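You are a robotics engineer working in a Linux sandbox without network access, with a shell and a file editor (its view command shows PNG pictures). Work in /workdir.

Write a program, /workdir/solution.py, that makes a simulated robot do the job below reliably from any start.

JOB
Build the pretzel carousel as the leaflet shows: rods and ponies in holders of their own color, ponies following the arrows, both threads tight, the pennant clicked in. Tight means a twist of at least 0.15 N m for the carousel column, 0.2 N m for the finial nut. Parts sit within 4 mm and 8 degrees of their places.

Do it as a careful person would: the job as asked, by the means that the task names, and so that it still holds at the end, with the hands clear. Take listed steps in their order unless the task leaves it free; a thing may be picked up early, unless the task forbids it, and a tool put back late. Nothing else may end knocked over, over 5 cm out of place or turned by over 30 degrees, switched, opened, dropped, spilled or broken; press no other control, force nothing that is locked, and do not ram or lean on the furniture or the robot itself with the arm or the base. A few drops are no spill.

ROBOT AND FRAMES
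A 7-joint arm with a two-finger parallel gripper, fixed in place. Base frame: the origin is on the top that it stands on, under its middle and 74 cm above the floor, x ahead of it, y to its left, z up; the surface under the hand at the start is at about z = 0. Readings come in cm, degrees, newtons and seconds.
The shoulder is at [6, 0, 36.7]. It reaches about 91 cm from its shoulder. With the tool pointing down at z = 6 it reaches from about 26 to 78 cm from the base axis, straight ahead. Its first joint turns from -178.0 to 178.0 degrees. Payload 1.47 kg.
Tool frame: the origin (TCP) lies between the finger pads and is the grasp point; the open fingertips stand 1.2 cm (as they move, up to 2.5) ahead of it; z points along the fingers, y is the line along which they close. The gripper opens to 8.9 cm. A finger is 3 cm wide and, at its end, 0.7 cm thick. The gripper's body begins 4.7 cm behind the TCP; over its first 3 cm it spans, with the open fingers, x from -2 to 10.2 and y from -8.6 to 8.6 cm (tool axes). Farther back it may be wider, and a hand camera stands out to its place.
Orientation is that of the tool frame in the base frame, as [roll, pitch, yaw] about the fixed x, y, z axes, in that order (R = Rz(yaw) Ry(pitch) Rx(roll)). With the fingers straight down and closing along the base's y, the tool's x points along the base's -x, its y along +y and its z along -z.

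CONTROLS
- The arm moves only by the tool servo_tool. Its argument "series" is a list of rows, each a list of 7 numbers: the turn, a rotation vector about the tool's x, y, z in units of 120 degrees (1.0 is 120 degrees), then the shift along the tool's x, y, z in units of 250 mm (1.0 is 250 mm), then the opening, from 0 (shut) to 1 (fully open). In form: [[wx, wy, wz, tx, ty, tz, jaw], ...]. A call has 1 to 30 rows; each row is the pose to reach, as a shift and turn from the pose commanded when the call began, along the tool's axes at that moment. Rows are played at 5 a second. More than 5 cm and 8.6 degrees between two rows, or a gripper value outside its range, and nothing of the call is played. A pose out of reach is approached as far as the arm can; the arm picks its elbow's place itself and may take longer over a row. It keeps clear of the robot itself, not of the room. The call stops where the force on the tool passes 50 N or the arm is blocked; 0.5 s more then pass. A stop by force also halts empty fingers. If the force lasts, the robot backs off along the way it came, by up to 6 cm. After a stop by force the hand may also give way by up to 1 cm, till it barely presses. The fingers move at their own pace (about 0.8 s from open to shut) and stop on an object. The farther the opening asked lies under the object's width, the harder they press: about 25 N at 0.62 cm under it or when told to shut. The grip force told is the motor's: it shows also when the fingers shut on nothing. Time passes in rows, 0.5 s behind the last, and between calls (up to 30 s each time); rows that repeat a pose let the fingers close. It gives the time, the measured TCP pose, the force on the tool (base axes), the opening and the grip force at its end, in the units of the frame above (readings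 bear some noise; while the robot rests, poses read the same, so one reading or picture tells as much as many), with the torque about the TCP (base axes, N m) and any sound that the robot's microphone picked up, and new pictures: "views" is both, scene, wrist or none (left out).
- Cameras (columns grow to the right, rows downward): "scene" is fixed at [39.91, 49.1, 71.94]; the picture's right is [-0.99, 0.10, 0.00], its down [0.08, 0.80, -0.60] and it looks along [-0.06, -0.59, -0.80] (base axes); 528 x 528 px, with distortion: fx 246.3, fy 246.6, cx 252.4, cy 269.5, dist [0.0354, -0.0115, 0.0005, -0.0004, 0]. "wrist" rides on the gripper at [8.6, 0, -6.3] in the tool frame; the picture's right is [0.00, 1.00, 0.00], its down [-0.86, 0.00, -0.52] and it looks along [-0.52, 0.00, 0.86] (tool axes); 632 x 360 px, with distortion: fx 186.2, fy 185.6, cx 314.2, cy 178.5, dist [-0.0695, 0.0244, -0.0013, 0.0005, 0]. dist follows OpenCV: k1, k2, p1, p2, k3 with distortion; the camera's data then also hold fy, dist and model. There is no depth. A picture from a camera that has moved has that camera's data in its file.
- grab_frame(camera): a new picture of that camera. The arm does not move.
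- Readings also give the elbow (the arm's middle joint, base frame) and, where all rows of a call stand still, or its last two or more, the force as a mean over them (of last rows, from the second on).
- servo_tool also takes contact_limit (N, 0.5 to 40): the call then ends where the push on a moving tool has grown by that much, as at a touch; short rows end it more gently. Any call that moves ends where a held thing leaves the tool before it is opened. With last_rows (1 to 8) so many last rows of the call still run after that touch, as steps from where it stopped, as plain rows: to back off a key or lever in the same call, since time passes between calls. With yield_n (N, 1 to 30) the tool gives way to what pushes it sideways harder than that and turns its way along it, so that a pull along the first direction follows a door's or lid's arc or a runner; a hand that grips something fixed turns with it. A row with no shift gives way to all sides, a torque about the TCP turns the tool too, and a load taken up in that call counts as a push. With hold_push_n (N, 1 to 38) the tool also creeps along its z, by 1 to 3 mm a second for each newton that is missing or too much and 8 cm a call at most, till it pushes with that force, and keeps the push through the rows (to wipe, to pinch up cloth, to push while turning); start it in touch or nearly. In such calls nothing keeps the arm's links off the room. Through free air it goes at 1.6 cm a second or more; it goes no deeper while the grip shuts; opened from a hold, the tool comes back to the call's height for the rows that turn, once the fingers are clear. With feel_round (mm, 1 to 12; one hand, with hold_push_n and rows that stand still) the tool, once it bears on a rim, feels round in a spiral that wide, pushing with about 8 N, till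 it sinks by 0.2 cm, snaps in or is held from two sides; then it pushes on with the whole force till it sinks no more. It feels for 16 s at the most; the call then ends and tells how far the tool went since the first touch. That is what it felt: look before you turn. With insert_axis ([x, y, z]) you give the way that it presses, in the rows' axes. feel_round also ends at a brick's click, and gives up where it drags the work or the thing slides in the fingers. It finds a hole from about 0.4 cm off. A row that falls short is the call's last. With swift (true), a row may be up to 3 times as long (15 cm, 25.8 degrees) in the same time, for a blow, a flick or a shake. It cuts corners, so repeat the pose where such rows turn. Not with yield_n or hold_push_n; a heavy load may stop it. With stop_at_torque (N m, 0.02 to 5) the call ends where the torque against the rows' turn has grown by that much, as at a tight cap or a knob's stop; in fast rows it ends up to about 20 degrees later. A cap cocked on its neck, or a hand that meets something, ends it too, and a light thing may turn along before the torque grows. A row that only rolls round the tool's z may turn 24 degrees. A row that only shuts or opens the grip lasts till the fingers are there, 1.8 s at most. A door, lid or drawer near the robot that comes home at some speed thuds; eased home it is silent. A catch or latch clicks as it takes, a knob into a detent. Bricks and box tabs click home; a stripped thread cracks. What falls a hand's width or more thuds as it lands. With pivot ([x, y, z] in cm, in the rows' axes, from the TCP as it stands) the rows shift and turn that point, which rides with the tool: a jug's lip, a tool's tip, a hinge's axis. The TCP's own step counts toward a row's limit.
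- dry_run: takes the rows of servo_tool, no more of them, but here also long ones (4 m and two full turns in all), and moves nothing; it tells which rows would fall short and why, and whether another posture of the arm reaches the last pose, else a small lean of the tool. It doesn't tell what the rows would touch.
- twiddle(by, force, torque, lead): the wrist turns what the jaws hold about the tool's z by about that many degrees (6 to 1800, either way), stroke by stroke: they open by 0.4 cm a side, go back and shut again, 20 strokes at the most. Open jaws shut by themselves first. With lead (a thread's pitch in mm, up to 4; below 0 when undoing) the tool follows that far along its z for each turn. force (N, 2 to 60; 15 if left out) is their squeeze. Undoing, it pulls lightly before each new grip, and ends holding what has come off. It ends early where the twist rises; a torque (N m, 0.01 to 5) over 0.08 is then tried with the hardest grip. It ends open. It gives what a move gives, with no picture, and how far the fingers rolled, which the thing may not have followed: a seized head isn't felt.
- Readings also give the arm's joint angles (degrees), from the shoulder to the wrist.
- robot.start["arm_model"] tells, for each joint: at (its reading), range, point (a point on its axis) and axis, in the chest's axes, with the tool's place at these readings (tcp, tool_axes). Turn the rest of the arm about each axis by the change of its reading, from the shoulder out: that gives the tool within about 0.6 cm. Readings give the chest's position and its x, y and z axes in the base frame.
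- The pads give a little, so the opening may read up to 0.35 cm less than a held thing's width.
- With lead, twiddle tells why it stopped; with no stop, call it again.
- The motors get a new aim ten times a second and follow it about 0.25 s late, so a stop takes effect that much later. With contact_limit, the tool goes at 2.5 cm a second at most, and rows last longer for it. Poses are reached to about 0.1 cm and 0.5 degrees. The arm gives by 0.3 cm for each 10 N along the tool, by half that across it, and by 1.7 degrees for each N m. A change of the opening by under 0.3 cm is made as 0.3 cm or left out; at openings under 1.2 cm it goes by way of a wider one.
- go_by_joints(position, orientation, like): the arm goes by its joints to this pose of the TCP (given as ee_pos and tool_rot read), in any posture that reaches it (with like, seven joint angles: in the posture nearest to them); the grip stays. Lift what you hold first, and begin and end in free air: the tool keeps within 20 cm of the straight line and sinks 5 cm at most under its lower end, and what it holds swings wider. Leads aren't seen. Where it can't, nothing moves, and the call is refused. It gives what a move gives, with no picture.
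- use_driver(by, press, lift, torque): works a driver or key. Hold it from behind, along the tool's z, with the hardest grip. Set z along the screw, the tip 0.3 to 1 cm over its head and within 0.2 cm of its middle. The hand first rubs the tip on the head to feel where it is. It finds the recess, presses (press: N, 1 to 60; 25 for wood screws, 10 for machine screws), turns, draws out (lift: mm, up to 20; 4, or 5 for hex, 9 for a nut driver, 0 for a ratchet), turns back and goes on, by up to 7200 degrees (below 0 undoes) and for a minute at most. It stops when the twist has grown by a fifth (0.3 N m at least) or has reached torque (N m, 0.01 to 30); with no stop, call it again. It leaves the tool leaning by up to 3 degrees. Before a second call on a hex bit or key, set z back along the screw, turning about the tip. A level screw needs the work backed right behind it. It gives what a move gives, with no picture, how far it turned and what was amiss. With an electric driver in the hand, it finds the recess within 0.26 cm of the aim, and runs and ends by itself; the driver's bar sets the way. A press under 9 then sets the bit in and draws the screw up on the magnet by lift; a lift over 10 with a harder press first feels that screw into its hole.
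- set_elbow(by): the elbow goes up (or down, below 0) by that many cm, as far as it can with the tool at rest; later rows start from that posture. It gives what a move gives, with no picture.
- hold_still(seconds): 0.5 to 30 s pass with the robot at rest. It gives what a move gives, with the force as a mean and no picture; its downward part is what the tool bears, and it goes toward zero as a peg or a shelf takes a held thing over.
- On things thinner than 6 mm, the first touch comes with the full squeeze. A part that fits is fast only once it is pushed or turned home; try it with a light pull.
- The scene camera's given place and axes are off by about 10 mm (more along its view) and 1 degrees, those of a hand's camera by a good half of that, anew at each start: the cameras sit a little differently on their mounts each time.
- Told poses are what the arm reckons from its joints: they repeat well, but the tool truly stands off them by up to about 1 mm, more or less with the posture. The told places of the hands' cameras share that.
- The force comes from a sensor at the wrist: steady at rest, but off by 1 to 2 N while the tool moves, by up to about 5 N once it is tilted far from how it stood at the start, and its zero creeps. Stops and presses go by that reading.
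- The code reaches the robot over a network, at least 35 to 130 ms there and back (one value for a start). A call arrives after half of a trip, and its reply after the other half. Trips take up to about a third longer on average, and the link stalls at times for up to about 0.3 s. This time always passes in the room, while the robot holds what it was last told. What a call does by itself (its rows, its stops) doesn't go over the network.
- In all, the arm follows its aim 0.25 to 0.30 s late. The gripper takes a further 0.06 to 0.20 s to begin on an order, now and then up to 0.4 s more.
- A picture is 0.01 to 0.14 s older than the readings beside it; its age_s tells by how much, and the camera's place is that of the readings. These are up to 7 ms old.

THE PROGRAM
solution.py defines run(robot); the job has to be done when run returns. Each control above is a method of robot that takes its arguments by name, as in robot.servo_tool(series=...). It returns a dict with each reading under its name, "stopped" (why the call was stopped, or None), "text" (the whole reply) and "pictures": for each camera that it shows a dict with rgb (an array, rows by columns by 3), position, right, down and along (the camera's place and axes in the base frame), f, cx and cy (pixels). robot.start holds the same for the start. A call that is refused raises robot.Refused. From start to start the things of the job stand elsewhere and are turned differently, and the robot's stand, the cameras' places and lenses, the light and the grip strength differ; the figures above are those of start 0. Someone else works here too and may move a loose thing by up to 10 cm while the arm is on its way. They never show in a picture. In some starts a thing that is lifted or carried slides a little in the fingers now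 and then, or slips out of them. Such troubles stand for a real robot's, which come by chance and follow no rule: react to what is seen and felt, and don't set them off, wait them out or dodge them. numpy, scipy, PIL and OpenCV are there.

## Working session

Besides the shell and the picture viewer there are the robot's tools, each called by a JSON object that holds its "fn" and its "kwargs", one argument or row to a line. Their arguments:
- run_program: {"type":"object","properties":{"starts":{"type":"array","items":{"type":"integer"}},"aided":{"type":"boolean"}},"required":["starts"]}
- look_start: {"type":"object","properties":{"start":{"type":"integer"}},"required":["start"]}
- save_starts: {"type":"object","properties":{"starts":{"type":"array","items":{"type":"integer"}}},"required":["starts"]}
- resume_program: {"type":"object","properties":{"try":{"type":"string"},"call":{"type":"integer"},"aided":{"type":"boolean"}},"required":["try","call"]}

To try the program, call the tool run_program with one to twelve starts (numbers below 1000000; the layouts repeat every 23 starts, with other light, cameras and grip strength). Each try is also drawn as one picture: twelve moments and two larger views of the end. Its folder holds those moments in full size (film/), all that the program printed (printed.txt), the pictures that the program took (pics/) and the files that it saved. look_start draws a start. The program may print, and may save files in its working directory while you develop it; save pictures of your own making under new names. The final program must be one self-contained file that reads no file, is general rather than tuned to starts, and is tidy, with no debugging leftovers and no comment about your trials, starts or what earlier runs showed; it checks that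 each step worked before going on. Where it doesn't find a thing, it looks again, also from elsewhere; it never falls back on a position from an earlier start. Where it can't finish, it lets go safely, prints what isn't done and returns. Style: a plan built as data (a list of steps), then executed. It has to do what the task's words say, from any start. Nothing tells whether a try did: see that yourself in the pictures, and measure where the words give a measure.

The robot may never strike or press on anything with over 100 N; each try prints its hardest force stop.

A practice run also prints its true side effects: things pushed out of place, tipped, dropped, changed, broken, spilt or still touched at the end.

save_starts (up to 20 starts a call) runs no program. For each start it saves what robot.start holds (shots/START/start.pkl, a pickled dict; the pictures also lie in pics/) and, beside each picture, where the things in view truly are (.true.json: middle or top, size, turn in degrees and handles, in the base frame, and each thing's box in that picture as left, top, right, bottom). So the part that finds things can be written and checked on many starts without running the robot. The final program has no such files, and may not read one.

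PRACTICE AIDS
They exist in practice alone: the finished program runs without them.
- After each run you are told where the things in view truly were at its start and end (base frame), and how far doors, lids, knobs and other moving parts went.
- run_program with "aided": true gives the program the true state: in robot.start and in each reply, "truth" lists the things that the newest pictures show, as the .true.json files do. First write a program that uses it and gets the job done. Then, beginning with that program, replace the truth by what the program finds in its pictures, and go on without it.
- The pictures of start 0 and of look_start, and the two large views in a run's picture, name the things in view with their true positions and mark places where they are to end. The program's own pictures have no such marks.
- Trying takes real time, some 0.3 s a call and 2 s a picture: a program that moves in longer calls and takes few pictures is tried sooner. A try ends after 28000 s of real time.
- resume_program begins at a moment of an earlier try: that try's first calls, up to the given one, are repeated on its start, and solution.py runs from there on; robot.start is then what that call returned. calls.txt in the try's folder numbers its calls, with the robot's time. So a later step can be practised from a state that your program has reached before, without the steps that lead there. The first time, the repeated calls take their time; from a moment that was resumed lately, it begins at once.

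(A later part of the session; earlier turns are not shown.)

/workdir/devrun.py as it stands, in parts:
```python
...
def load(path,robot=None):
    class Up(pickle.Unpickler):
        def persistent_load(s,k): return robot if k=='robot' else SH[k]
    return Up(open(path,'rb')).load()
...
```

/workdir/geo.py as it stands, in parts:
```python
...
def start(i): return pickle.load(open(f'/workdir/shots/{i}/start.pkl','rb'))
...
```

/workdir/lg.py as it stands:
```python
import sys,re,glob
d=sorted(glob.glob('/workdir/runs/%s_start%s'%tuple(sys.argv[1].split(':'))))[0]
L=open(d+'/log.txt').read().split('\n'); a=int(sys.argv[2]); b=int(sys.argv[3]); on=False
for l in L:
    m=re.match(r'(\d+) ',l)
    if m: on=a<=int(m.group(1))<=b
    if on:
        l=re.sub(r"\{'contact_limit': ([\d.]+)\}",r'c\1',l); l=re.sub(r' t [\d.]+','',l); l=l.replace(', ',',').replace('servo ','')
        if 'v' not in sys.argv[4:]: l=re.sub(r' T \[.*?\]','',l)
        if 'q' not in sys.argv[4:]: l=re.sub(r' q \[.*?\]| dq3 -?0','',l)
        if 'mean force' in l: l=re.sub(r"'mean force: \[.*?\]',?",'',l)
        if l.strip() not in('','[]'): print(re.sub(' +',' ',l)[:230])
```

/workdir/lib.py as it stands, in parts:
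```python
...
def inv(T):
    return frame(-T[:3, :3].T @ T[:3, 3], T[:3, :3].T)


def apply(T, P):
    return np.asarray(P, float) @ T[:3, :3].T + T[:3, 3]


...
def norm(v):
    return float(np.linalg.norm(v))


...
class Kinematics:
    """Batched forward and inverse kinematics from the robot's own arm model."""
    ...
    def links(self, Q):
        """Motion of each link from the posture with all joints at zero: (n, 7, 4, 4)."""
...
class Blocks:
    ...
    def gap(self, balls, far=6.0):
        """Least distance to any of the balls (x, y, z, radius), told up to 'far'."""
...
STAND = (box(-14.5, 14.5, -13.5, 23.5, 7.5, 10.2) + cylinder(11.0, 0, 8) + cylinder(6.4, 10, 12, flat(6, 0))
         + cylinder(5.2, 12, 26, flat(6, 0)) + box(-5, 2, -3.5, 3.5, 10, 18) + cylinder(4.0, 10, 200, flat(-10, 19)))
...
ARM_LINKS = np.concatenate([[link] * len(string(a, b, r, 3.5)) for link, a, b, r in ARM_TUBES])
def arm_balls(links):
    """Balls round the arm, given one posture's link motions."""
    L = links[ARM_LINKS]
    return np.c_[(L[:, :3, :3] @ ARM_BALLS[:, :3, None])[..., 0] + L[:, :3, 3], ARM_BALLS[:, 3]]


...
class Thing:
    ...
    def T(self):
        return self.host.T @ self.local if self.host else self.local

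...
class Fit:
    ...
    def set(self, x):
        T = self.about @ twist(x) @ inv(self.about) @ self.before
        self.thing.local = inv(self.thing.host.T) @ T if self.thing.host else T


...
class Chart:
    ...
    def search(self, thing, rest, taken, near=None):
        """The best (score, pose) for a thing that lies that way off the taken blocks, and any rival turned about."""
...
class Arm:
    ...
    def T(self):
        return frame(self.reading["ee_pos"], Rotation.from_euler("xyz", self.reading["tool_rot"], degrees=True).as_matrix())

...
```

```bash
cd /workdir; python lg.py 029:12 27 68 q; echo; tail -22 runs/029_start12/log.txt | cut -c1-220
```

```text
27 pic p012
## prepared 18 [79s]
28 n1 d0.00 dq3 0 [33.85,-10.05,14.82] [-179.9,-0.1,-140.2] F [0.0,-0.1,0.1] w 2.01 q [-21,-11,1,164,0,27,120]
29 go_by dq 1 [48.75,-1.44,31.34] [-167.6,6.3,-85.8] F [-0.3,-0.2,0.2] w 2.01 q [-5,-15,0,138,11,46,74]
30 go_by dq 1 [33.36,10.83,21.02] [179.8,14.8,-22.6] F [0.0,-0.8,-0.2] w 2.01 q [15,-14,1,151,11,55,31]
31 pic p013
 fit base n361 m0.86 [-0.02 0.04 -0. ] [-0. -0. -0.2] | err [-0.14 0.09] z0 0.0/0.0 tilt 0 dyaw 0.4
32 c7.0 n5 d11.90 dq3 1 [33.39,10.82,9.08] [179.8,14.8,-22.7] F [0.1,-0.9,-0.4] w 2.01 q [16,8,2,154,18,31,24]
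33 pic p014
 fit base n296 m0.39 [-0.04 -0.05 -0. ] [0. 0. 1.1] | err [-0.18 0.04] z0 0.0/0.0 tilt 0 dyaw 1.4
## step 1: the base is not where it was [99s]
34 n11 d11.90 dq3 -1 [33.38,10.81,21.0] [179.8,14.8,-22.7] F [0.2,-0.7,-0.7] w 2.01 q [14,-14,1,151,11,55,31]
35 go_by dq 0 [36.31,9.81,26.26] [179.9,-15.0,-20.2] F [-0.2,0.6,0.6] w 2.01 q [23,-34,0,162,-15,42,54]
36 pic p015
37 go_by dq 1 [34.84,13.7,26.23] [-180.0,-15.1,60.0] F [-0.1,-0.8,0.2] w 2.01 q [21,-34,-1,163,14,41,-49]
38 pic p016
 fit base n629 m0.94 [-0.13 -0.25 -0. ] [ 0. -0. -0.8] | err [-0.14 0.07] z0 -0.0/0.0 tilt 0 dyaw 0.5
39 n1 d0.00 dq3 0 [34.85,13.69,26.22] [-180.0,-15.1,59.9] F [0.0,-0.8,0.2] w 2.01 q [21,-34,-1,163,14,41,-49]
40 go_by dq 1 [33.33,10.98,20.97] [-179.8,15.0,52.7] F [0.2,0.0,0.1] w 2.01 q [25,-12,1,150,-8,57,-22]
41 pic p017
 fit base n366 m0.82 [-0.04 -0.06 -0. ] [ 0. -0. -0.1] | err [-0.18 0. ] z0 -0.0/0.0 tilt 0 dyaw 0.4
42 c7.0 n5 d11.90 dq3 -0 [33.27,10.9,9.09] [-179.8,14.9,52.7] F [0.2,0.0,0.1] w 2.01 q [24,9,0,153,-13,32,-16]
43 pic p018
 fit base n299 m0.38 [ 0.05 -0.02 -0. ] [-0. -0. -0.1] | err [-0.13 -0.02] z0 -0.0/0.0 tilt 0 dyaw 0.2
## step 1: the base is not where it was [113s]
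44 n11 d11.90 dq3 1 [33.34,10.97,20.98] [-179.8,14.9,52.7] F [0.1,0.1,-0.2] w 2.01 q [24,-13,2,150,-7,57,-22]
45 go_by dq 0 [36.31,9.69,26.31] [-179.8,-15.1,-20.2] F [-0.4,0.4,0.6] w 2.01 q [23,-34,0,162,-15,42,54]
46 pic p019
47 go_by dq 1 [34.9,13.6,26.28] [-179.9,-14.8,60.1] F [-0.1,-0.9,0.3] w 2.01 q [21,-34,-1,162,14,41,-49]
48 pic p020
 fit base n635 m0.95 [-0.12 -0.25 -0. ] [ 0. -0. -0.8] | err [-0.13 0.06] z0 -0.0/0.0 tilt 0 dyaw 0.5
49 n1 d0.00 dq3 0 [34.9,13.6,26.28] [-179.9,-14.8,60.0] F [0.1,-0.7,0.2] w 2.01 q [21,-34,-1,162,14,41,-49]
50 go_by dq 1 [33.4,10.95,21.0] [179.9,15.1,37.6] F [0.1,0.1,-0.1] w 2.01 q [23,-12,1,148,-4,58,-11]
51 pic p021
 fit base n362 m0.85 [-0.02 -0.05 -0. ] [ 0. -0. -0.2] | err [-0.15 0.01] z0 -0.0/0.0 tilt 0 dyaw 0.3
52 c7.0 n5 d11.90 dq3 -0 [33.34,10.92,9.11] [-180.0,15.1,37.2] F [0.1,0.2,0.0] w 2.01 q [22,9,1,152,-7,34,-8]
53 pic p022
 fit base n298 m0.50 [ 0.01 -0.02 -0. ] [-0. -0. -0.3] | err [-0.15 -0. ] z0 -0.0/0.0 tilt 0 dyaw 0.0
54 c7.0 n2 d2.50 dq3 -0 [33.33,10.85,6.56] [-180.0,15.1,37.2] F [0.3,-0.1,-0.2] w 2.01 q [22,15,1,151,-8,29,-7]
55 c4.0 n4 d1.00 dq3 -0 [33.33,10.87,5.59] [-180.0,15.1,37.2] F [0.3,-0.2,-0.2] w 2.01 q [22,17,1,151,-9,27,-6]
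56 n1 d0.00 dq3 0 [33.33,10.86,5.59] [-180.0,15.1,37.2] F [0.3,-0.7,0.2] w 0.76 q [22,17,1,151,-8,27,-6]
57 pic p023
 fit base HELD n248 m0.92 [0.01 0.02 0.13] [ 0.1 -0.2 -0.2] | err [-0.17 -0.03] z0 -0.1/0.0 tilt 0 dyaw 0.4
58 n2 d1.00 dq3 0 [33.3,10.87,6.58] [-180.0,15.1,37.2] F [0.7,0.0,-11.3] w 0.76 q [22,15,1,151,-8,29,-7]
59 n14 d14.40 dq3 2 [33.33,10.93,21.01] [-180.0,15.2,37.2] F [0.3,-0.2,-11.5] w 0.76 q [22,-12,2,148,-4,58,-11]
60 go_by dq 2 [33.43,10.87,21.0] [180.0,15.2,17.6] F [0.4,-0.2,-11.9] w 0.76 q [19,-11,2,148,1,58,2]
61 pic p024
 fit base HELD n256 m0.88 [0.04 0.02 0.17] [-0.1 -0.2 -0.8] | err [-0.18 0.02] z0 15.2/15.4 tilt 0 dyaw 0.4
62 c7.0 n5 d11.90 dq3 0 [33.35,10.83,9.09] [180.0,15.2,17.7] F [0.3,-0.1,-11.5] w 0.76 q [19,10,2,151,1,34,2]
63 pic p025
 fit base HELD n253 m0.86 [ 0. -0. 0.17] [-0.1 -0.2 -0.7] | err [-0.2 -0.01] z0 3.3/3.5 tilt 0 dyaw 0.4
64 c7.0 n2 d2.50 dq3 0 [33.3,10.85,6.56] [180.0,15.2,17.7] F [0.4,-0.3,-11.5] w 0.76 q [19,15,2,151,1,29,3]
65 c3.0 n8 d1.72 dq3 0 [33.34,10.87,5.62] [180.0,15.2,17.7] F [0.6,0.1,-10.3] w 0.76 q [19,17,2,150,1,28,3]
 ['stopped in row 6: TOUCH']
66 n1 d0.00 dq3 0 [33.34,10.87,5.63] [180.0,15.2,17.7] F [0.4,-0.1,-0.2] w 2.05 q [19,17,2,150,1,28,3]
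67 n2 d0.97 dq3 0 [33.41,10.86,6.61] [180.0,15.2,17.7] F [0.2,-0.3,-0.5] w 2.05 q [19,15,2,151,1,30,3]
68 n14 d14.40 dq3 0 [33.42,10.85,20.99] [180.0,15.2,17.7] F [0.4,-0.1,-0.5] w 2.05 q [18,-11,2,148,2,58,2]

352 servo  n1 d0.00 dq3 0 t 785.1 [24.98, 12.73, 7.25] [-179.6, -30.9, -15.8] F [-1.0, 0.7, 1.4] T [-0.07, -0.02, -0.04] w 6.44 q [37, 40, 38, 171, 70, -60, 26]
353 servo  n3 d1.72 dq3 4 t 786.1 [24.88, 12.61, 8.13] [-179.6, -30.9, -15.8] F [-0.8, 0.9, 1.0] T [-0.09, -0.02, -0.07] w 6.44 q [34, 38, 42, 172, 72, -60, 24]
    ["out of reach, approached as far as the arm can: row 2 (row 2: the arm would meet the robot's body; short by 0.9 cm and 0.0 degrees)"]
354 servo  n11 d11.85 dq3 0 t 787.0 [24.88, 12.62, 8.12] [-179.6, -30.9, -15.8] F [-0.8, 0.8, 1.3] T [-0.07, 0.0, -0.06] w 6.44 q [34, 38, 42, 172, 72, -60, 24]
    ["out of reach, approached as far as the arm can: row 1 (row 1: the arm would meet the robot's body; short by 1.2 cm and 0.0 degrees)"]
355 pic p098
   fit yellow pony  n25 m0.64 [-0.01 -0.02 -0.  ] [-0.   0.   0.1] | err [-0.06 -0.05] z0 2.6/2.6 tilt 1 dyaw 0.1
## step 5: the yellow pony is in place [821s]
356 servo  n1 d0.00 dq3 0 t 788.2 [24.88, 12.61, 8.12] [-179.6, -30.9, -15.8] F [-0.9, 0.8, 1.0] T [-0.08, -0.03, -0.06] w 6.44 q [34, 38, 42, 172, 72, -60, 24]
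## step 5: there is no free way [823s]
357 servo  n1 d0.00 dq3 0 t 789.9 [24.88, 12.61, 8.12] [-179.6, -30.9, -15.8] F [-0.9, 0.9, 1.1] T [-0.08, -0.03, -0.06] w 6.44 q [34, 38, 42, 172, 72, -60, 24]
## step 5: there is no free way [826s]
358 servo  n1 d0.00 dq3 0 t 792.0 [24.88, 12.61, 8.12] [-179.6, -30.9, -15.8] F [-0.8, 0.6, 1.0] T [-0.05, -0.02, -0.05] w 6.44 q [34, 38, 42, 172, 72, -60, 24]
## step 5: there is no free way [830s]
359 servo  n1 d0.00 dq3 0 t 793.9 [24.88, 12.61, 8.12] [-179.6, -30.9, -15.8] F [-0.8, 0.7, 1.1] T [-0.06, -0.01, -0.05] w 6.44 q [34, 38, 42, 172, 72, -60, 24]
## step 5: there is no free way [832s]
360 servo  n1 d0.00 dq3 0 t 795.9 [24.88, 12.61, 8.12] [-179.6, -30.9, -15.8] F [-0.8, 0.7, 1.2] T [-0.05, 0.0, -0.05] w 6.44 q [34, 38, 42, 172, 72, -60, 24]
## step 5: there is no free way [835s]
361 servo  n1 d0.00 dq3 0 t 797.9 [24.88, 12.61, 8.12] [-179.6, -30.9, -15.8] F [-0.8, 0.7, 1.3] T [-0.05, -0.01, -0.05] w 6.44 q [34, 38, 42, 172, 72, -60, 24]
## step 5: there is no free way [837s]
## not done: step 5 failed for the blue pony [837s]
## end real 837s cpu 60s mem 215
```

```bash
cd /workdir; cat > t_slide.py <<'E'
import sys,glob,pickle,numpy as np
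sys.path.insert(0,'/workdir')
import devrun
from lib import *
for a in sys.argv[1:]:
    d=sorted(glob.glob('/workdir/runs/%s_start%s'%tuple(a.split(':'))))[0]; print('==',a)
    last=None
    for f in sorted(glob.glob(d+'/s[0-9]*.pkl')):
        n=f[-7:-4]; e=devrun.load(f)
        if not e.arm.guests: last=None; continue
        t=e.arm.guests[0]; p=pickle.load(open(d+'/p%s.pkl'%n,'rb'))
        c=[x for x in (p['truth'] or []) if x['name'].split()[-1]==t.name.split()[-1]]
        if not c: continue
        x=min(c,key=lambda x:norm(t.T[:3,3]-x['centre']+ (0,0,x['size'][2]/2)))
        loc=apply(inv(e.arm.T),x['centre'])
        if last is None: print('\n',n,t,end=': '); last=loc; print('tilt',x['tilt'],end=' ')
        else: print(np.round(loc-last,1),x['tilt'],end=' ')
    print()
E
python t_slide.py 029:13 029:12 029:3 029:0; python lg.py 029:13 365 392 q
```

```text
== 029:13

 015 column: tilt 93 [0. 0. 0.] 0 [ 0.  0. -0.] 0 
 020 column: tilt 0 [0. 0. 0.] 0 [ 0.1 -0.  -0. ] 0 
 028 rod guide: tilt 0 [ 0.1  0.  -0.1] 36 [-0.  0.  0.] 0 [0.  0.1 0. ] 0 
 035 pink rod: tilt 1 [0.1 0.  0. ] 1 [ 0.1  0.  -0. ] 1 
 041 pink rod: tilt 1 [-0.1  0.2 -0. ] 1 [-0.1  0.2  0. ] 1 
 047 pink rod: tilt 0 [-0.  -0.1 -0. ] 1 [-0.  -0.   0.1] 0 
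 053 white rod: tilt 0 [ 0.1 -0.1  0. ] 0 [ 0.1 -0.1 -0. ] 0 
 059 white rod: tilt 1 [ 0.   0.1 -0. ] 1 [ 0.   0.1 -0.1] 1 
 065 white rod: tilt 0 [-0.1  0.  -0. ] 0 [-0.1 -0.  -0. ] 0 
 071 blue pony: tilt 1 [-0.   0.1 -0.1] 1 [-0.   0.1 -0.1] 1 
 077 yellow pony: tilt 0 [ 0.1 -0.1  0.1] 3 [0. 0. 0.] 4 
 083 purple pony: tilt 1 [ 0.1 -0.1 -0. ] 2 [-0.  -0.1 -0.1] 2 
 089 blue pony: tilt 1 [-0. -0.  0.] 1 [-0.   0.  -0.1] 1 
 095 yellow pony: tilt 2 [ 0.  -0.2  0. ] 2 [-0.1 -0.1  0. ] 3 
 101 purple pony: tilt 1 [ 0.1 -0.1  0. ] 0 
== 029:12

 023 base: tilt 0 [ 0. -0.  0.] 0 [ 0. -0. -0.] 0 
 029 column: tilt 93 [ 0.1 -0.  -0. ] 0 [ 0.1 -0.  -0. ] 0 
 034 column: tilt 0 [0.  0.1 0. ] 0 [0.1 0.1 0. ] 0 
 050 rod guide: tilt 0 [-0.  -0.1 -0.1] 36 [ 0.  -0.1 -0. ] 0 [-0. -0.  0.] 0 
 057 white rod: tilt 0 [-0.  -0.1  0. ] 0 [ 0.  -0.2  0. ] 0 
 063 white rod: tilt 0 [ 0.1  0.  -0. ] 0 [ 0.1  0.1 -0.1] 0 
 069 white rod: tilt 0 [-0.1  0.  -0. ] 0 [-0.1 -0.1  0. ] 0 
 075 pink rod: tilt 1 [-0.  -0.1  0. ] 1 [ 0.  -0.1 -0. ] 1 
 081 pink rod: tilt 0 [-0.  -0.1  0. ] 0 [-0.  -0.1  0. ] 0 
 087 pink rod: tilt 0 [-0. -0. -0.] 0 [-0.1 -0.  -0. ] 0 [-0.   0.  -0.1] 6 [-0.  -0.  -0.1] 6 
 095 yellow pony: tilt 1 [-0.  -0.1  0. ] 1 [-0.  -0.1  0. ] 1 
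== 029:3

 015 column: tilt 93 [0. 0. 0.] 1 [-0.  0.  0.] 0 
 020 column: tilt 0 [-0.1 -0.1  0. ] 0 [-0.2 -0.   0. ] 1 
 028 rod guide: tilt 0 [-0.1  0.1 -0. ] 34 [-0.1 -0.  -0. ] 2 [-0.1 -0.  -0. ] 0 
 035 pink rod: tilt 0 [ 0.  -0.1  0.2] 0 [ 0.1 -0.1  0.2] 0 
 041 pink rod: tilt 1 [-0.1  0.  -0.1] 0 [-0.1 -0.   0. ] 1 
 047 pink rod: tilt 0 [ 0.1 -0.1  0.1] 0 [ 0.  -0.1 -0. ] 1 
 053 white rod: tilt 1 [ 0.   0.1 -0. ] 1 [ 0.1  0.2 -0. ] 1 
 059 white rod: tilt 0 [ 0. -0. -0.] 0 [ 0.  -0.1 -0. ] 1 
 065 white rod: tilt 0 [0.1 0.1 0. ] 0 [ 0.1  0.  -0. ] 0 
 071 blue pony: tilt 1 
== 029:0

 015 base: tilt 0 [ 0. -0.  0.] 0 [ 0.1  0.  -0. ] 0 
 021 column: tilt 93 [ 0.1  0.1 -0.1] 0 [ 0.   0.1 -0. ] 2 
 026 column: tilt 0 [-0.   0.1  0.1] 0 [ 0.  0. -0.] 0 
 034 rod guide: tilt 0 [-0.   0.1 -0. ] 36 [-0. -0.  0.] 0 [-0.1 -0.1 -0. ] 0 
 041 white rod: tilt 0 [0. 0. 0.] 0 [-0. -0.  0.] 0 
 047 white rod: tilt 0 [ 0.1 -0.1 -0. ] 0 [ 0.1 -0.  -0. ] 0 
 053 white rod: tilt 0 [-0. -0.  0.] 0 [-0. -0.  0.] 0 
 059 pink rod: tilt 0 [ 0. -0. -0.] 1 [-0.  -0.1 -0. ] 1 
 065 pink rod: tilt 1 [ 0.1 -0.  -0. ] 1 [ 0.1 -0.   0. ] 1 
 071 pink rod: tilt 0 [-0.1  0.   0. ] 0 [-0.   0.1  0. ] 0 
 077 yellow pony: tilt 2 [-0.1 -0.   0. ] 1 [-0.1  0.  -0. ] 2 
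365 pic p099
 fit purple pony n49 m0.98 [-0.04 0.03 0. ] [-0. -0. 0.4] | err [ 0.03 -0.06] z0 1.0/1.0 tilt 0 dyaw -0.2
366 c7.0 n5 d11.30 dq3 -3 [78.9,29.41,10.33] [180.0,-29.8,-9.2] F [-1.1,-0.6,0.6] w 2.0 q [27,68,-4,56,-25,33,54]
367 pic p100
 fit purple pony n46 m0.96 [ 0.21 -0.05 -0. ] [ 0. 0. -0.3] | err [ 0.24 -0.11] z0 1.0/1.0 tilt 0 dyaw -0.6
368 c7.0 n2 d1.91 dq3 -0 [79.12,29.33,8.46] [-179.9,-29.9,-9.8] F [-1.1,-0.7,0.5] w 2.0 q [27,71,-4,54,-25,32,54]
369 c4.0 n6 d1.60 dq3 -0 [79.12,29.35,6.84] [-179.9,-29.9,-9.7] F [-1.2,-0.5,0.6] w 2.0 q [27,74,-4,52,-25,32,55]
370 n1 d0.00 dq3 0 [79.12,29.35,6.83] [-179.9,-29.9,-9.7] F [-1.1,-0.7,0.8] w 0.79 q [27,74,-4,52,-25,32,55]
371 pic p101
 fit purple pony HELD n9 m1.00 [-0.08 0.04 0.09] [-0. -0.6 0. ] | err [ 0.18 -0.06] z0 0.9/1.0 tilt 1 dyaw -0.7
372 n3 d1.60 dq3 0 [79.11,29.36,8.46] [-179.9,-29.9,-9.8] F [-1.1,-0.4,0.4] w 0.79 q [27,71,-4,54,-25,32,54]
373 n13 d13.20 dq3 2 [78.93,29.41,21.61] [-179.9,-29.9,-9.8] F [-1.2,-0.7,0.3] w 0.79 q [27,57,-2,59,-23,42,50]
374 go_by dq 2 [68.43,18.99,21.7] [179.6,-30.0,-9.5] F [-0.9,-0.6,0.4] w 0.79 q [20,29,-2,106,-37,22,60]
375 pic p102
 fit purple pony HELD n9 m0.89 [-0.1 0.04 0.03] [-0.1 -0.3 0. ] | err [ 0.06 -0.14] z0 15.8/15.9 tilt 0 dyaw -0.8
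376 c7.0 n5 d11.27 dq3 -5 [68.49,18.94,15.68] [-179.9,-30.0,-9.8] F [-0.8,-0.7,0.6] w 0.0 q [23,36,-6,106,-41,15,66]
 ['heard: thud','stopped in row 3: the held thing left the tool']
## step 5: something is in the way [765s]
377 n1 d0.00 dq3 0 [68.47,18.96,15.67] [-179.8,-30.0,-9.8] F [-0.9,-0.5,0.3] w 2.0 q [23,36,-6,106,-41,15,66]
378 n6 d5.92 dq3 4 [68.4,19.04,21.57] [-179.8,-30.0,-9.8] F [-1.2,-0.5,0.5] w 2.0 q [20,29,-2,107,-36,22,59]
379 go_by dq 1 [65.2,20.21,26.23] [179.8,-30.8,-19.9] F [-0.9,-0.4,0.3] w 2.0 q [24,21,-1,108,-39,33,73]
380 pic p103
381 go_by dq 0 [67.03,15.3,26.18] [-179.9,-31.0,59.9] F [-1.4,-0.2,0.8] w 2.0 q [9,23,0,105,40,39,-80]
382 pic p104
 fit purple pony n86 m0.48 [0.01 0.17 0. ] [-0. 0. -1.3] | err [ 6.98 11.68] z0 1.0/0.4 tilt 107 dyaw -1.9
 fit purple pony n86 m0.47 [0.15 0.16 0. ] [-0. -0. 0.6] | err [ 7.12 11.67] z0 1.0/0.4 tilt 107 dyaw -0.0
 fit purple pony n18 m0.22 [ 0.24 0.32 -0. ] [-0. 0. 0.4] | err [ 1.71 -6.96] z0 2.6/2.6 tilt 0 dyaw -0.1
 fit purple pony n97 m0.19 [-0.62 -0.48 -0. ] [ 0. -0. 0.9] | err [-1.12 -3.28] z0 -0.0/0.4 tilt 107 dyaw -10.1
 fit purple pony n8 m0.62 [-0.56 1.24 -0. ] [ 0. -0. -1.6] | err [ 0.72 -0.1 ] z0 0.4/0.4 tilt 107 dyaw -15.9
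 fit purple pony n40 m0.17 [0.17 0.07 0. ] [ 0. 0. -1.4] | err [-2.04 -1.13] z0 0.4/0.4 tilt 107 dyaw 0.5
 fit purple pony n37 m0.27 [-0.59 -0.09 -0. ] [ 0. -0. 0.9] | err [ 0.35 -1.71] z0 0.4/0.4 tilt 107 dyaw -7.6
 fit purple pony n50 m0.12 [ 0.11 0.11 -0. ] [ 0. -0. 0.3] | err [-1.1 -3.08] z0 0.4/0.4 tilt 107 dyaw 0.6
## step 5: no grip serves for the purple pony [772s]
## step 5: no grip serves for the purple pony [772s]
## step 5: no grip serves for the purple pony [773s]
## step 5: no grip serves for the purple pony [773s]
## step 5: no grip serves for the purple pony [773s]
## not done: step 5 failed for the purple pony [773s]
## end real 773s cpu 34s mem 210
```

```bash
cd /workdir; cat t_why.py; cat t_plan.py; python lg.py 029:12 112 150 q | cut -c1-200
```

```text
from t_plan import *
def why(pl,thing,seat,grips):
    S=Stances(pl,thing,grips,seat); C=collections.defaultdict(collections.Counter)
    for k,(g,T) in enumerate(S.ways):
        key=(g.width,round(lean(T@g.pose)))
        if not S.postures[k]: C[key]['ik']+=1; continue
        tool=T@g.pose
        if not np.isfinite(S.crampedness(g,T)):
            f=S.blocks.gap(moved_balls(tool,np.r_[finger_balls(g.opening),finger_balls(g.width)])); p=S.blocks.gap(moved_balls(tool,palm_balls(g.opening)))
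            C[key]['fing' if f<0.1 else 'palm' if p<0.4 else 'own/spin']+=1; continue
        if C[key]['OK']>1: continue
        while np.isfinite(S.cost[k]) and not S.work_out(k): pass
        if k in S.paths: C[key]['OK']+=1; continue
        own=thing.shape.blocks.moved(T).gap(moved_balls(tool,hand_balls(g.opening)))
        C[key]['ownfinger' if own<0.05 else 'path']+=1
    return ' '.join('%s%s'%(k,{a:b for a,b in v.items() if b}) for k,v in C.items()).replace("'",'')
for a in sys.argv[1:]:
    run,st,n=a.split(':'); kit,scene,eyes=offline(rdir(run,st)[0]); pl=Planner(eyes.motion,scene); sh=eyes.motion.kin.shoulder
    plan=make_plan(kit,sh)
    for s in plan[:int(n)]: s.thing.settle(s.seat,s.seat.turns[0])
    s=plan[int(n)]; t=s.thing; print(a,t,t.T[:3,3],'r %.0f'%norm((t.T[:3,3]-sh)[:2]),'leaflet gap %.1f stand %.1f room %.1f'%tuple(b.nearest(t.T[None,:3,3]+UP*5)[0] for b in (kit.leaflet.blocks(),STAND,scene.table.room)))
    print('  pick',why(pl,t,None,t.shape.rests[t.rest].grips))
    print('  seat',why(pl,t,s.seat,grips_for(t,"upright",s.seat)))
import sys; sys.path.insert(0,'/workdir')
from dv import *
def offline(d):
    """scene from the six survey pictures of a run folder"""
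    st=pickle.load(open(d+'/start.pkl','rb')); f=d+'/stock.pkl'
    import os
    V=[pview(p) for p in sorted(glob.glob(d+'/p0*.pkl'))[:6]]
    class R: start=st
    scene=Scene(Table(V)); eyes=Eyes(Mover(Arm(R),Motion(st),scene)); kit=Kit()
    if os.path.exists(f):
        S,m=pickle.load(open(f,'rb'))
        for v in V: v.T=v.told@m
        for t,(T,rest) in zip(kit.loose,S): t.put(T,rest=rest); scene.things+=t.family()
        scene.explored=True
    else:
        eyes.arm.slide=lambda *a:0; eyes.survey=lambda *a:V
        eyes.take_stock(kit); pickle.dump(([(t.T,t.rest) for t in kit.loose],eyes.mount),open(f,'wb'))
    eyes.read_colours(kit,V)
    tp=[t for t in true_things(full_truth(int(d.split('start')[1]))) if t.shape is PONY][0]
    for p in kit.ponies:
        if turn_between(p.T,tp.T)>90: p.local=p.local@flat(0,0,180)
    kit.pennant.local=kit.pennant.seat.pose@flat(0,0,180)@PENNANT_SAG
    return kit,scene,eyes
def lean(T): return np.degrees(np.arcsin(-T[2,0]))
if __name__=='__main__':
  for a in sys.argv[1:]:
    d=rdir(*a.split(':'))[0]; kit,scene,eyes=offline(d); pl=Planner(eyes.motion,scene); sh=eyes.motion.kin.shoulder
    out=[]; t0=time.time(); plan=make_plan(kit,sh); r0=norm((kit.base.T[:3,3]-sh)[:2])
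    site=pl.better_site(kit.base,plan)
    if site: out.append('SITE moved %.0f'%norm((seat_pose(site)-kit.base.T)[:3,3])); kit.base.settle(site,site.turns[0])
    for s in plan:
        m=pl.next_move(s.thing,s.seat)
        if not m or m.cost>2.5: out.append(s.thing.name[-3:]+(' --' if not m else ' %.1f%s'%(m.cost,'' if m.seat is s.seat else '*')))
        s.thing.settle(s.seat,s.seat.turns[0])
    print(a,'r%.0f>%.0f %.0fs'%(r0,norm((kit.base.T[:3,3]-sh)[:2]),time.time()-t0),'|'.join(out),flush=True)
112 pic p036
 fit column HELD n117 m0.81 [0.04 0.03 0.08] [ 0.3 -0.3 0. ] | err [-0.01 0.07] z0 6.5/6.6 tilt 0
 fit column HELD n117 m0.79 [-0.04 0.01 0.11] [0.2 0. 0. ] | err [0.03 0.09] z0 6.6/6.6 tilt 0
 fit base n322 m0.90 [ 0.04 -0. -0. ] [ 0. -0. -0.1] | err [-0.14 0.07] z0 -0.0/0.0 tilt 0 dyaw -0.4
113 c7.0 n2 d1.78 dq3 -0 [33.07,10.77,18.69] [180.0,-0.9,33.6] F [0.3,-0.1,-0.5] w 1.58 q [21,-21,0,164,1,36,-12]
114 c3.0 n11 d2.28 dq3 0 [33.27,10.84,16.97] [-180.0,-1.2,33.6] F [3.7,1.4,-2.8] w 1.58 q [21,-17,0,165,1,31,-13]
 ['stopped in row 9: TOUCH']
115 twidd {'by': 1800,'torque': 0.12,'lead': 1.35} [32.31,10.57,16.7] [-179.7,0.4,-156.9] F [-0.2,0.1,0.2] w 2.48 q [-14,-23,42,165,27,35,160]
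 ['fingers rolled: 1090.0','strokes: 7']
116 twidd {'by': 1800,'torque': 0.12,'lead': 1.35} [32.3,10.54,16.59] [180.0,-0.7,-78.9] F [0.0,0.3,0.1] w 2.48 q [-2,-20,28,165,15,33,90]
 ['fingers rolled: 310.0','strokes: 4','stopped: the twist at the wrist rose to the torque asked for']
117 n1 d0.00 dq3 0 [32.3,10.54,16.58] [180.0,-0.7,-78.9] F [0.0,0.2,-0.1] w 2.81 q [-2,-20,28,165,15,33,90]
118 n3 d2.23 dq3 -1 [32.94,10.75,18.63] [179.8,-0.7,-78.9] F [-2.5,-1.0,-1.0] w 2.84 q [-2,-22,27,163,15,38,90]
119 n11 d10.85 dq3 -5 [33.19,10.9,29.51] [-179.9,-0.7,-78.9] F [-0.1,0.1,0.0] w 2.81 q [-1,-36,22,152,14,63,89]
120 n1 d0.00 dq3 0 [33.2,10.89,29.51] [180.0,-0.7,-78.9] F [0.0,0.2,-0.1] w 3.4 q [-1,-36,22,152,14,63,89]
121 go_by dq 1 [33.31,9.88,24.48] [179.9,45.1,-86.5] F [0.6,-2.0,-0.4] w 3.4 q [-10,-21,-1,159,49,66,46]
122 pic p037
 fit column n121 m0.17 [-0.15 -0.12 -0. ] [ 0. -0.1 -0. ] | err [0.69 0.14] z0 2.6/2.6 tilt 0
## step 2: the column is not where it was [340s]
123 n2 d0.00 dq3 0 [33.3,9.9,24.48] [179.9,45.0,-86.4] F [0.6,-2.0,-0.2] w 3.4 q [-10,-21,0,159,49,66,46]
124 pic p038
 fit base n284 m0.21 [-0.24 0.16 -0. ] [-0. 0. 2.] | err [0.62 0.43] z0 -0.0/0.0 tilt 0 dyaw 6.5
125 go_by dq 1 [26.03,8.63,27.97] [173.7,7.7,-52.4] F [0.0,-0.3,-0.6] w 3.4 q [17,-43,1,160,6,72,68]
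126 go_by dq 0 [29.43,12.34,26.16] [-180.0,-31.1,-19.9] F [-0.3,1.0,1.1] w 3.4 q [47,-53,0,175,-37,52,89]
127 pic p039
128 go_by dq 3 [31.23,7.26,26.19] [-179.9,-30.9,60.0] F [0.2,-0.8,0.4] w 3.4 q [42,-84,-62,175,-48,58,-26]
129 pic p040
 fit base n903 m0.78 [-0.34 0.17 -0. ] [0. 0. 2.2] | err [-0.06 -0.02] z0 -0.0/0.0 tilt 0 dyaw -0.1
130 go_by dq 0 [28.51,11.93,26.2] [180.0,-30.9,-20.0] F [-0.3,1.3,1.1] w 3.4 q [49,-57,0,176,-36,55,89]
131 pic p041
132 go_by dq 2 [33.97,13.4,26.32] [-179.9,-14.9,60.0] F [-0.6,-0.1,0.3] w 3.4 q [47,-41,-29,164,-14,42,-28]
133 pic p042
 fit column n235 m0.69 [-0.01 0.01 -0. ] [-0. -0. -0.] | err [-0.08 -0.01] z0 3.1/2.6 tilt 0
134 n1 d0.00 dq3 0 [33.99,13.39,26.35] [180.0,-14.9,60.0] F [-0.1,-0.4,0.3] w 2.81 q [47,-41,-28,164,-14,42,-28]
135 go_by dq 0 [32.26,10.59,29.54] [179.9,0.0,43.6] F [0.1,0.0,0.2] w 2.81 q [22,-36,0,154,0,62,-22]
136 pic p043
 fit column n152 m0.67 [-0.16 -0.14 0. ] [-0.1 -0. -0. ] | err [-0.25 -0.14] z0 3.1/2.6 tilt 0
137 c7.0 n5 d9.10 dq3 -0 [32.14,10.43,20.47] [179.9,0.1,43.7] F [-0.1,-0.1,0.3] w 2.81 q [22,-26,0,164,0,42,-22]
138 pic p044
 fit column n152 m0.76 [ 0.24 0.26 -0. ] [ 0.2 0.2 -0. ] | err [0.02 0.09] z0 3.1/2.6 tilt 0
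139 c7.0 n2 d1.74 dq3 0 [32.44,10.62,18.69] [179.9,0.1,43.7] F [-0.3,-0.1,0.2] w 2.81 q [22,-22,0,164,0,38,-22]
140 c4.0 n6 d1.80 dq3 0 [32.41,10.64,16.95] [179.9,0.1,43.7] F [-0.1,-0.3,0.2] w 2.81 q [22,-18,0,165,0,33,-22]
141 twidd {'by': 1800,'torque': 0.12,'lead': 1.35} [32.4,10.64,16.94] [180.0,0.1,41.7] F [-0.2,-0.3,-0.1] w 2.48 q [21,-18,1,165,0,33,-20]
 ['fingers rolled: 1.0','strokes: 2','stopped: the twist at the wrist rose to the torque asked for']
142 n1 d0.00 dq3 0 [32.4,10.64,16.93] [180.0,0.1,41.7] F [-0.3,-0.2,0.2] w 2.81 q [21,-18,1,165,0,33,-20]
143 n3 d1.77 dq3 0 [32.45,10.75,18.72] [180.0,0.0,41.7] F [-0.1,-0.3,0.2] w 2.81 q [22,-22,1,164,0,38,-20]
144 n11 d10.80 dq3 -0 [32.28,10.6,29.5] [180.0,0.1,41.7] F [-0.2,-0.3,0.0] w 2.81 q [21,-36,1,154,0,62,-20]
145 n1 d0.00 dq3 0 [32.29,10.6,29.49] [180.0,0.1,41.7] F [0.0,-0.4,-0.1] w 3.4 q [21,-36,1,154,0,62,-20]
146 go_by dq 4 [32.57,11.48,24.45] [-179.9,44.9,73.8] F [0.6,1.4,0.0] w 3.4 q [38,3,4,132,-22,86,-22]
147 pic p045
 fit column n127 m0.83 [-0.07 -0.01 -0. ] [ 0. 0.1 -0. ] | err [-0.11 -0.04] z0 2.6/2.6 tilt 0
148 c7.0 n5 d10.30 dq3 -3 [32.55,11.36,14.13] [-179.9,45.0,74.1] F [0.6,1.3,-0.1] w 3.4 q [40,17,1,135,-25,70,-16]
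149 pic p046
 fit column n126 m0.77 [-0.03 -0.22 -0. ] [ 0.1 0. -0. ] | err [-0.14 -0.27] z0 2.6/2.6 tilt 0
150 c7.0 n2 d1.72 dq3 -0 [32.49,11.15,12.48] [-179.9,45.0,74.1] F [0.5,1.3,0.1] w 3.4 q [40,19,0,135,-25,68,-15]
```

```bash
cd /workdir; python lg.py 029:12 309 330 v | cut -c1-200; cat > t_self.py <<'E'
import sys,glob,pickle,re,numpy as np
sys.path.insert(0,'/workdir')
from lib import *
st=pickle.load(open('runs/029_start3/start.pkl','rb')); kin=Kinematics(st); print(kin.limits)
def gaps(q):
    L=kin.links(np.array([q],float))[0]; a=arm_balls(L); out=[]
    for l in (3,4,5):
        row=[]
        for t in (0,1,2):
            A,B=a[ARM_LINKS==l],a[ARM_LINKS==t]
            row.append((np.linalg.norm(A[:,None,:3]-B[:,:3],axis=2)-A[:,3:]-B[:,3]).min())
        out.append(row+[STAND.gap(a[ARM_LINKS==l],20)])
    return np.round(np.array(out).ravel()[[0,1,4,5,6,7,8,9,10,11]],1)
print('3-0 3-1 4-0 4-1 4-2 4-st 5-0 5-1 5-2 5-st')
Q=set()
for f in glob.glob('runs/*/log.txt'):
    L=open(f).read().split('\n')
    for i,l in enumerate(L):
        m=re.search(r' q (\[.*?\])',l)
        if m:
            q=tuple(eval(m.group(1))); Q.add(q)
            if i+1<len(L) and 'body' in L[i+1]: print('BLOCK',f[5:16],q,gaps(q))
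print('start3',gaps([-83,-6,49,170.3,61,-7,152]))
Q=[q for q in Q if q[3]>160]; G=np.array([gaps(q) for q in Q])
for c in range(10):
    k=np.argsort(G[:,c])[:2]
    for i in k: print(c,Q[i],G[i])
E
python t_self.py
```

```text
309 go_by dq 0 [37.59,4.79,34.57] [-179.9,0.0,-85.4] F [-0.7,-0.2,-0.4] T [0.04,-0.1,-0.01] w 0.99
310 go_by dq 2 [33.47,14.48,28.28] [-180.0,0.1,-105.8] F [-0.6,-0.3,0.0] T [0.06,-0.09,0.0] w 0.99
311 pic p088
 fit pink rod HELD n45 m0.38 [-0.02 0.04 0.22] [-0.2 -3.7 -0. ] | err [0.03 0.54] z0 15.3/15.5 tilt 0
 fit base n379 m0.86 [ 0.02 -0.01 -0. ] [-0. -0. 0.1] | err [-0.07 0.04] z0 -0.0/0.0 tilt 0 dyaw -0.1
 fit rod guide n158 m0.85 [-0.02 0.01 -0. ] [-0. 0. -0.1] | err [ 0. -0.02] z0 10.4/10.4 tilt 0 dyaw 0.6
312 c7.0 n3 d3.59 [33.53,14.35,24.69] [180.0,0.1,-105.9] F [-0.4,-0.3,-0.1] T [0.06,-0.06,0.0] w 0.99
313 pic p089
 fit pink rod HELD n42 m0.43 [-0.07 -0.04 0.19] [ 0.2 -5. 0. ] | err [0.17 0.67] z0 11.7/11.9 tilt 0
 fit pink rod HELD n41 m0.46 [-0.12 0.04 -0.06] [-0.3 -1.7 -0. ] | err [0.26 0.93] z0 11.7/11.9 tilt 0
 fit base n339 m0.89 [-0.01 0.02 -0. ] [0. 0. 0.1] | err [-0.07 0.05] z0 -0.0/0.0 tilt 0 dyaw 0.0
 fit rod guide n150 m0.87 [-0.01 -0. -0. ] [-0. 0. -0.1] | err [-0.02 -0. ] z0 10.4/10.4 tilt 0 dyaw 0.6
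314 c7.0 n2 d0.40 dq3 3 [33.5,14.5,25.07] [179.5,-5.9,-105.9] F [-0.6,0.0,0.0] T [0.0,-0.09,0.01] w 0.99
315 c3.0 n30 d7.08 [33.42,14.52,23.59] [179.5,-5.9,-105.9] F [-0.7,-0.2,0.3] T [0.01,-0.09,0.0] w 0.99
 ['stopped in row 8: TOUCH']
316 {'hold_push_n': 5,'feel_round': 4,'insert_axis': [-0.1,-0.01,0.99]} n3 d0.00 dq3 1 [33.34,14.7,23.49] [179.8,-6.0,-105.9] F [-0.6,-0.9,6.1] T [-0.17,-0.1,0.01] w 0.96
 ['the tool went since the first touch: [-0.15,0.11,-0.1]']
317 {'hold_push_n': 5,'feel_round': 4,'insert_axis': [-0.1,-0.0,0.99]} n3 d0.00 dq3 1 [33.26,14.52,23.46] [180.0,-5.4,-106.3] F [0.7,0.1,4.8] T [-0.02,-0.23,0.04] w 0.96
 ['the tool went since the first touch: [-0.09,-0.16,-0.02]']
318 {'hold_push_n': 5,'feel_round': 4,'insert_axis': [-0.09,-0.0,1.0]} n3 d0.00 dq3 1 [33.25,14.48,23.42] [179.7,-5.5,-106.4] F [-0.7,-0.1,3.6] T [0.01,-0.11,0.01] w 0.96
 ['the tool went since the first touch: [-0.01,-0.04,-0.03]']
## step 4: the pink rod doesn't go in [746s]
319 n3 d1.49 [33.11,14.42,24.64] [179.7,-5.5,-107.4] F [-0.7,-0.2,-0.1] T [0.04,-0.12,0.01] w 0.96
320 n5 d3.68 [33.47,14.52,28.36] [179.3,-5.9,-107.3] F [-0.5,-0.1,-0.1] T [0.01,-0.07,0.01] w 0.96
321 go_by dq 0 [33.35,14.51,28.66] [179.7,-5.8,-76.0] F [-0.6,-0.1,-0.1] T [0.02,-0.09,0.01] w 0.96
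322 pic p090
 fit pink rod HELD n42 m0.33 [-0.12 0.04 -0.26] [-0.2 0.7 -0. ] | err [-0.1 0.7] z0 15.7/16.0 tilt 6
 fit base n392 m0.78 [-0.05 -0.07 -0. ] [ 0. -0. 0.2] | err [-0.12 -0.02] z0 -0.0/0.0 tilt 0 dyaw 0.2
 fit rod guide n161 m0.92 [-0.01 -0.01 -0. ] [-0. -0. 0.4] | err [-0.08 0.01] z0 10.4/10.4 tilt 0 dyaw 0.2
323 c7.0 n3 d3.60 [33.3,14.42,25.06] [179.6,-5.8,-75.7] F [-0.7,0.0,0.2] T [0.01,-0.11,0.01] w 0.96
324 pic p091
 fit pink rod HELD n44 m0.43 [-0.04 -0.04 -0.25] [0.3 3.9 0. ] | err [0.09 0.28] z0 12.2/12.3 tilt 6
 fit pink rod HELD n43 m0.49 [-0.09 0.01 -0.19] [-0. -0.9 0. ] | err [0.17 0.18] z0 12.3/12.3 tilt 6
 fit base n355 m0.79 [-0.01 -0.02 -0. ] [ 0. -0. -0.2] | err [-0.13 -0.04] z0 -0.0/0.0 tilt 0 dyaw 0.0
 fit rod guide n155 m0.92 [-0. -0.01 -0. ] [-0. -0. 0.1] | err [-0.09 -0.02] z0 10.4/10.4 tilt 0 dyaw 0.0
325 c7.0 n2 d0.22 dq3 -4 [33.25,14.46,24.86] [179.2,-0.3,-76.1] F [-0.7,-0.5,0.1] T [0.08,-0.12,0.02] w 0.96
326 c3.0 n30 d7.08 [33.15,14.47,17.79] [179.2,-0.3,-76.1] F [-0.6,-0.3,0.1] T [0.04,-0.08,0.0] w 0.96
327 c3.0 n14 d3.18 [33.21,14.55,15.28] [179.4,-0.3,-76.1] F [0.0,-0.3,0.7] T [0.09,-0.17,-0.01] w 0.96
 ['stopped in row 13: TOUCH']
328 n1 d0.00 [33.17,14.54,15.24] [179.0,-0.1,-76.1] F [-0.6,-0.4,0.2] T [0.06,-0.1,-0.01] w 2.48
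329 n10 d9.61 dq3 1 [33.23,14.39,24.89] [179.0,-0.1,-76.1] F [-0.5,-0.4,0.1] T [0.07,-0.08,-0.01] w 2.48
330 n5 d3.80 dq3 1 [33.38,14.52,28.69] [179.0,0.0,-76.1] F [-0.7,-0.6,0.0] T [0.09,-0.11,0.0] w 2.48
[[-175.  175.]
 [-116.  118.]
 [-175.  175.]
 [  -3.  181.]
 [-175.  175.]
 [ -95.  178.]
 [-175.  175.]]
3-0 3-1 4-0 4-1 4-2 4-st 5-0 5-1 5-2 5-st
BLOCK 029_start12 (56, 20, 28, 173, 83, -39, 20) [15.4  4.4  8.9  3.5  4.8  8.3  4.2  5.4 14.7  4.9]
BLOCK 029_start12 (56, 20, 28, 173, 83, -39, 20) [15.4  4.4  8.9  3.5  4.8  8.3  4.2  5.4 14.7  4.9]
BLOCK 029_start12 (37, 40, 38, 171, 70, -60, 26) [16.   3.7  8.5  2.5  5.1  7.7  3.7  4.9 13.8  3.8]
BLOCK 029_start12 (34, 38, 42, 172, 72, -60, 24) [15.8  3.1  8.5  1.7  5.   7.6  3.6  3.9 13.5  3.8]
BLOCK 029_start12 (34, 38, 42, 172, 72, -60, 24) [15.8  3.1  8.5  1.7  5.   7.6  3.6  3.9 13.5  3.8]
start3 [16.1  2.8 10.2  1.2  5.2 15.4  8.7  3.8 18.6 11. ]
0 (26, -38, -44, 181, -45, 37, 77) [12.7  4.2  0.   1.5  3.6  9.3  3.1 11.3 17.5 10.6]
0 (98, 13, -48, 181, 13, -70, 13) [12.7  4.1  2.7  1.8  3.5  3.9  1.1  6.6 11.7  3.1]
1 (-83, -6, 49, 170, 61, -7, 152) [16.2  2.8 10.3  1.3  5.3 15.6  8.9  4.  18.7 11.2]
1 (-83, -6, 48, 170, 60, -6, 150) [16.1  2.9 10.3  1.4  5.3 15.5  8.9  4.1 18.7 11.3]
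2 (26, -38, -44, 181, -45, 37, 77) [12.7  4.2  0.   1.5  3.6  9.3  3.1 11.3 17.5 10.6]
2 (27, -38, -44, 181, -45, 38, 77) [12.7  4.2  0.   1.5  3.6  9.3  3.1 11.3 17.5 10.6]
3 (-83, -6, 49, 170, 61, -7, 152) [16.2  2.8 10.3  1.3  5.3 15.6  8.9  4.  18.7 11.2]
3 (-83, -6, 48, 170, 60, -6, 150) [16.1  2.9 10.3  1.4  5.3 15.5  8.9  4.1 18.7 11.3]
4 (98, 13, -48, 181, 13, -70, 13) [12.7  4.1  2.7  1.8  3.5  3.9  1.1  6.6 11.7  3.1]
4 (0, -47, 2, 181, 1, 46, 50) [13.3  5.   3.3  2.8  3.5 13.8  3.3  6.7 17.1 12.7]
5 (109, 85, -39, 164, 22, -84, 74) [14.8  7.6  6.1  6.6  5.9  2.2  5.3 10.2 13.9  4.2]
5 (98, 13, -48, 181, 13, -70, 13) [12.7  4.1  2.7  1.8  3.5  3.9  1.1  6.6 11.7  3.1]
6 (98, 13, -48, 181, 13, -70, 13) [12.7  4.1  2.7  1.8  3.5  3.9  1.1  6.6 11.7  3.1]
6 (26, -38, -44, 181, -45, 37, 77) [12.7  4.2  0.   1.5  3.6  9.3  3.1 11.3 17.5 10.6]
7 (34, 38, 42, 172, 72, -60, 24) [15.8  3.1  8.5  1.7  5.   7.6  3.6  3.9 13.5  3.8]
7 (-83, -6, 49, 170, 61, -7, 152) [16.2  2.8 10.3  1.3  5.3 15.6  8.9  4.  18.7 11.2]
8 (98, 13, -48, 181, 13, -70, 13) [12.7  4.1  2.7  1.8  3.5  3.9  1.1  6.6 11.7  3.1]
8 (34, 38, 42, 172, 72, -60, 24) [15.8  3.1  8.5  1.7  5.   7.6  3.6  3.9 13.5  3.8]
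9 (99, -70, 2, 166, -26, 69, 66) [16.4  7.9  9.2  7.   5.7  6.8 11.4 13.7 20.2  3.1]
9 (98, 13, -48, 181, 13, -70, 13) [12.7  4.1  2.7  1.8  3.5  3.9  1.1  6.6 11.7  3.1]
```

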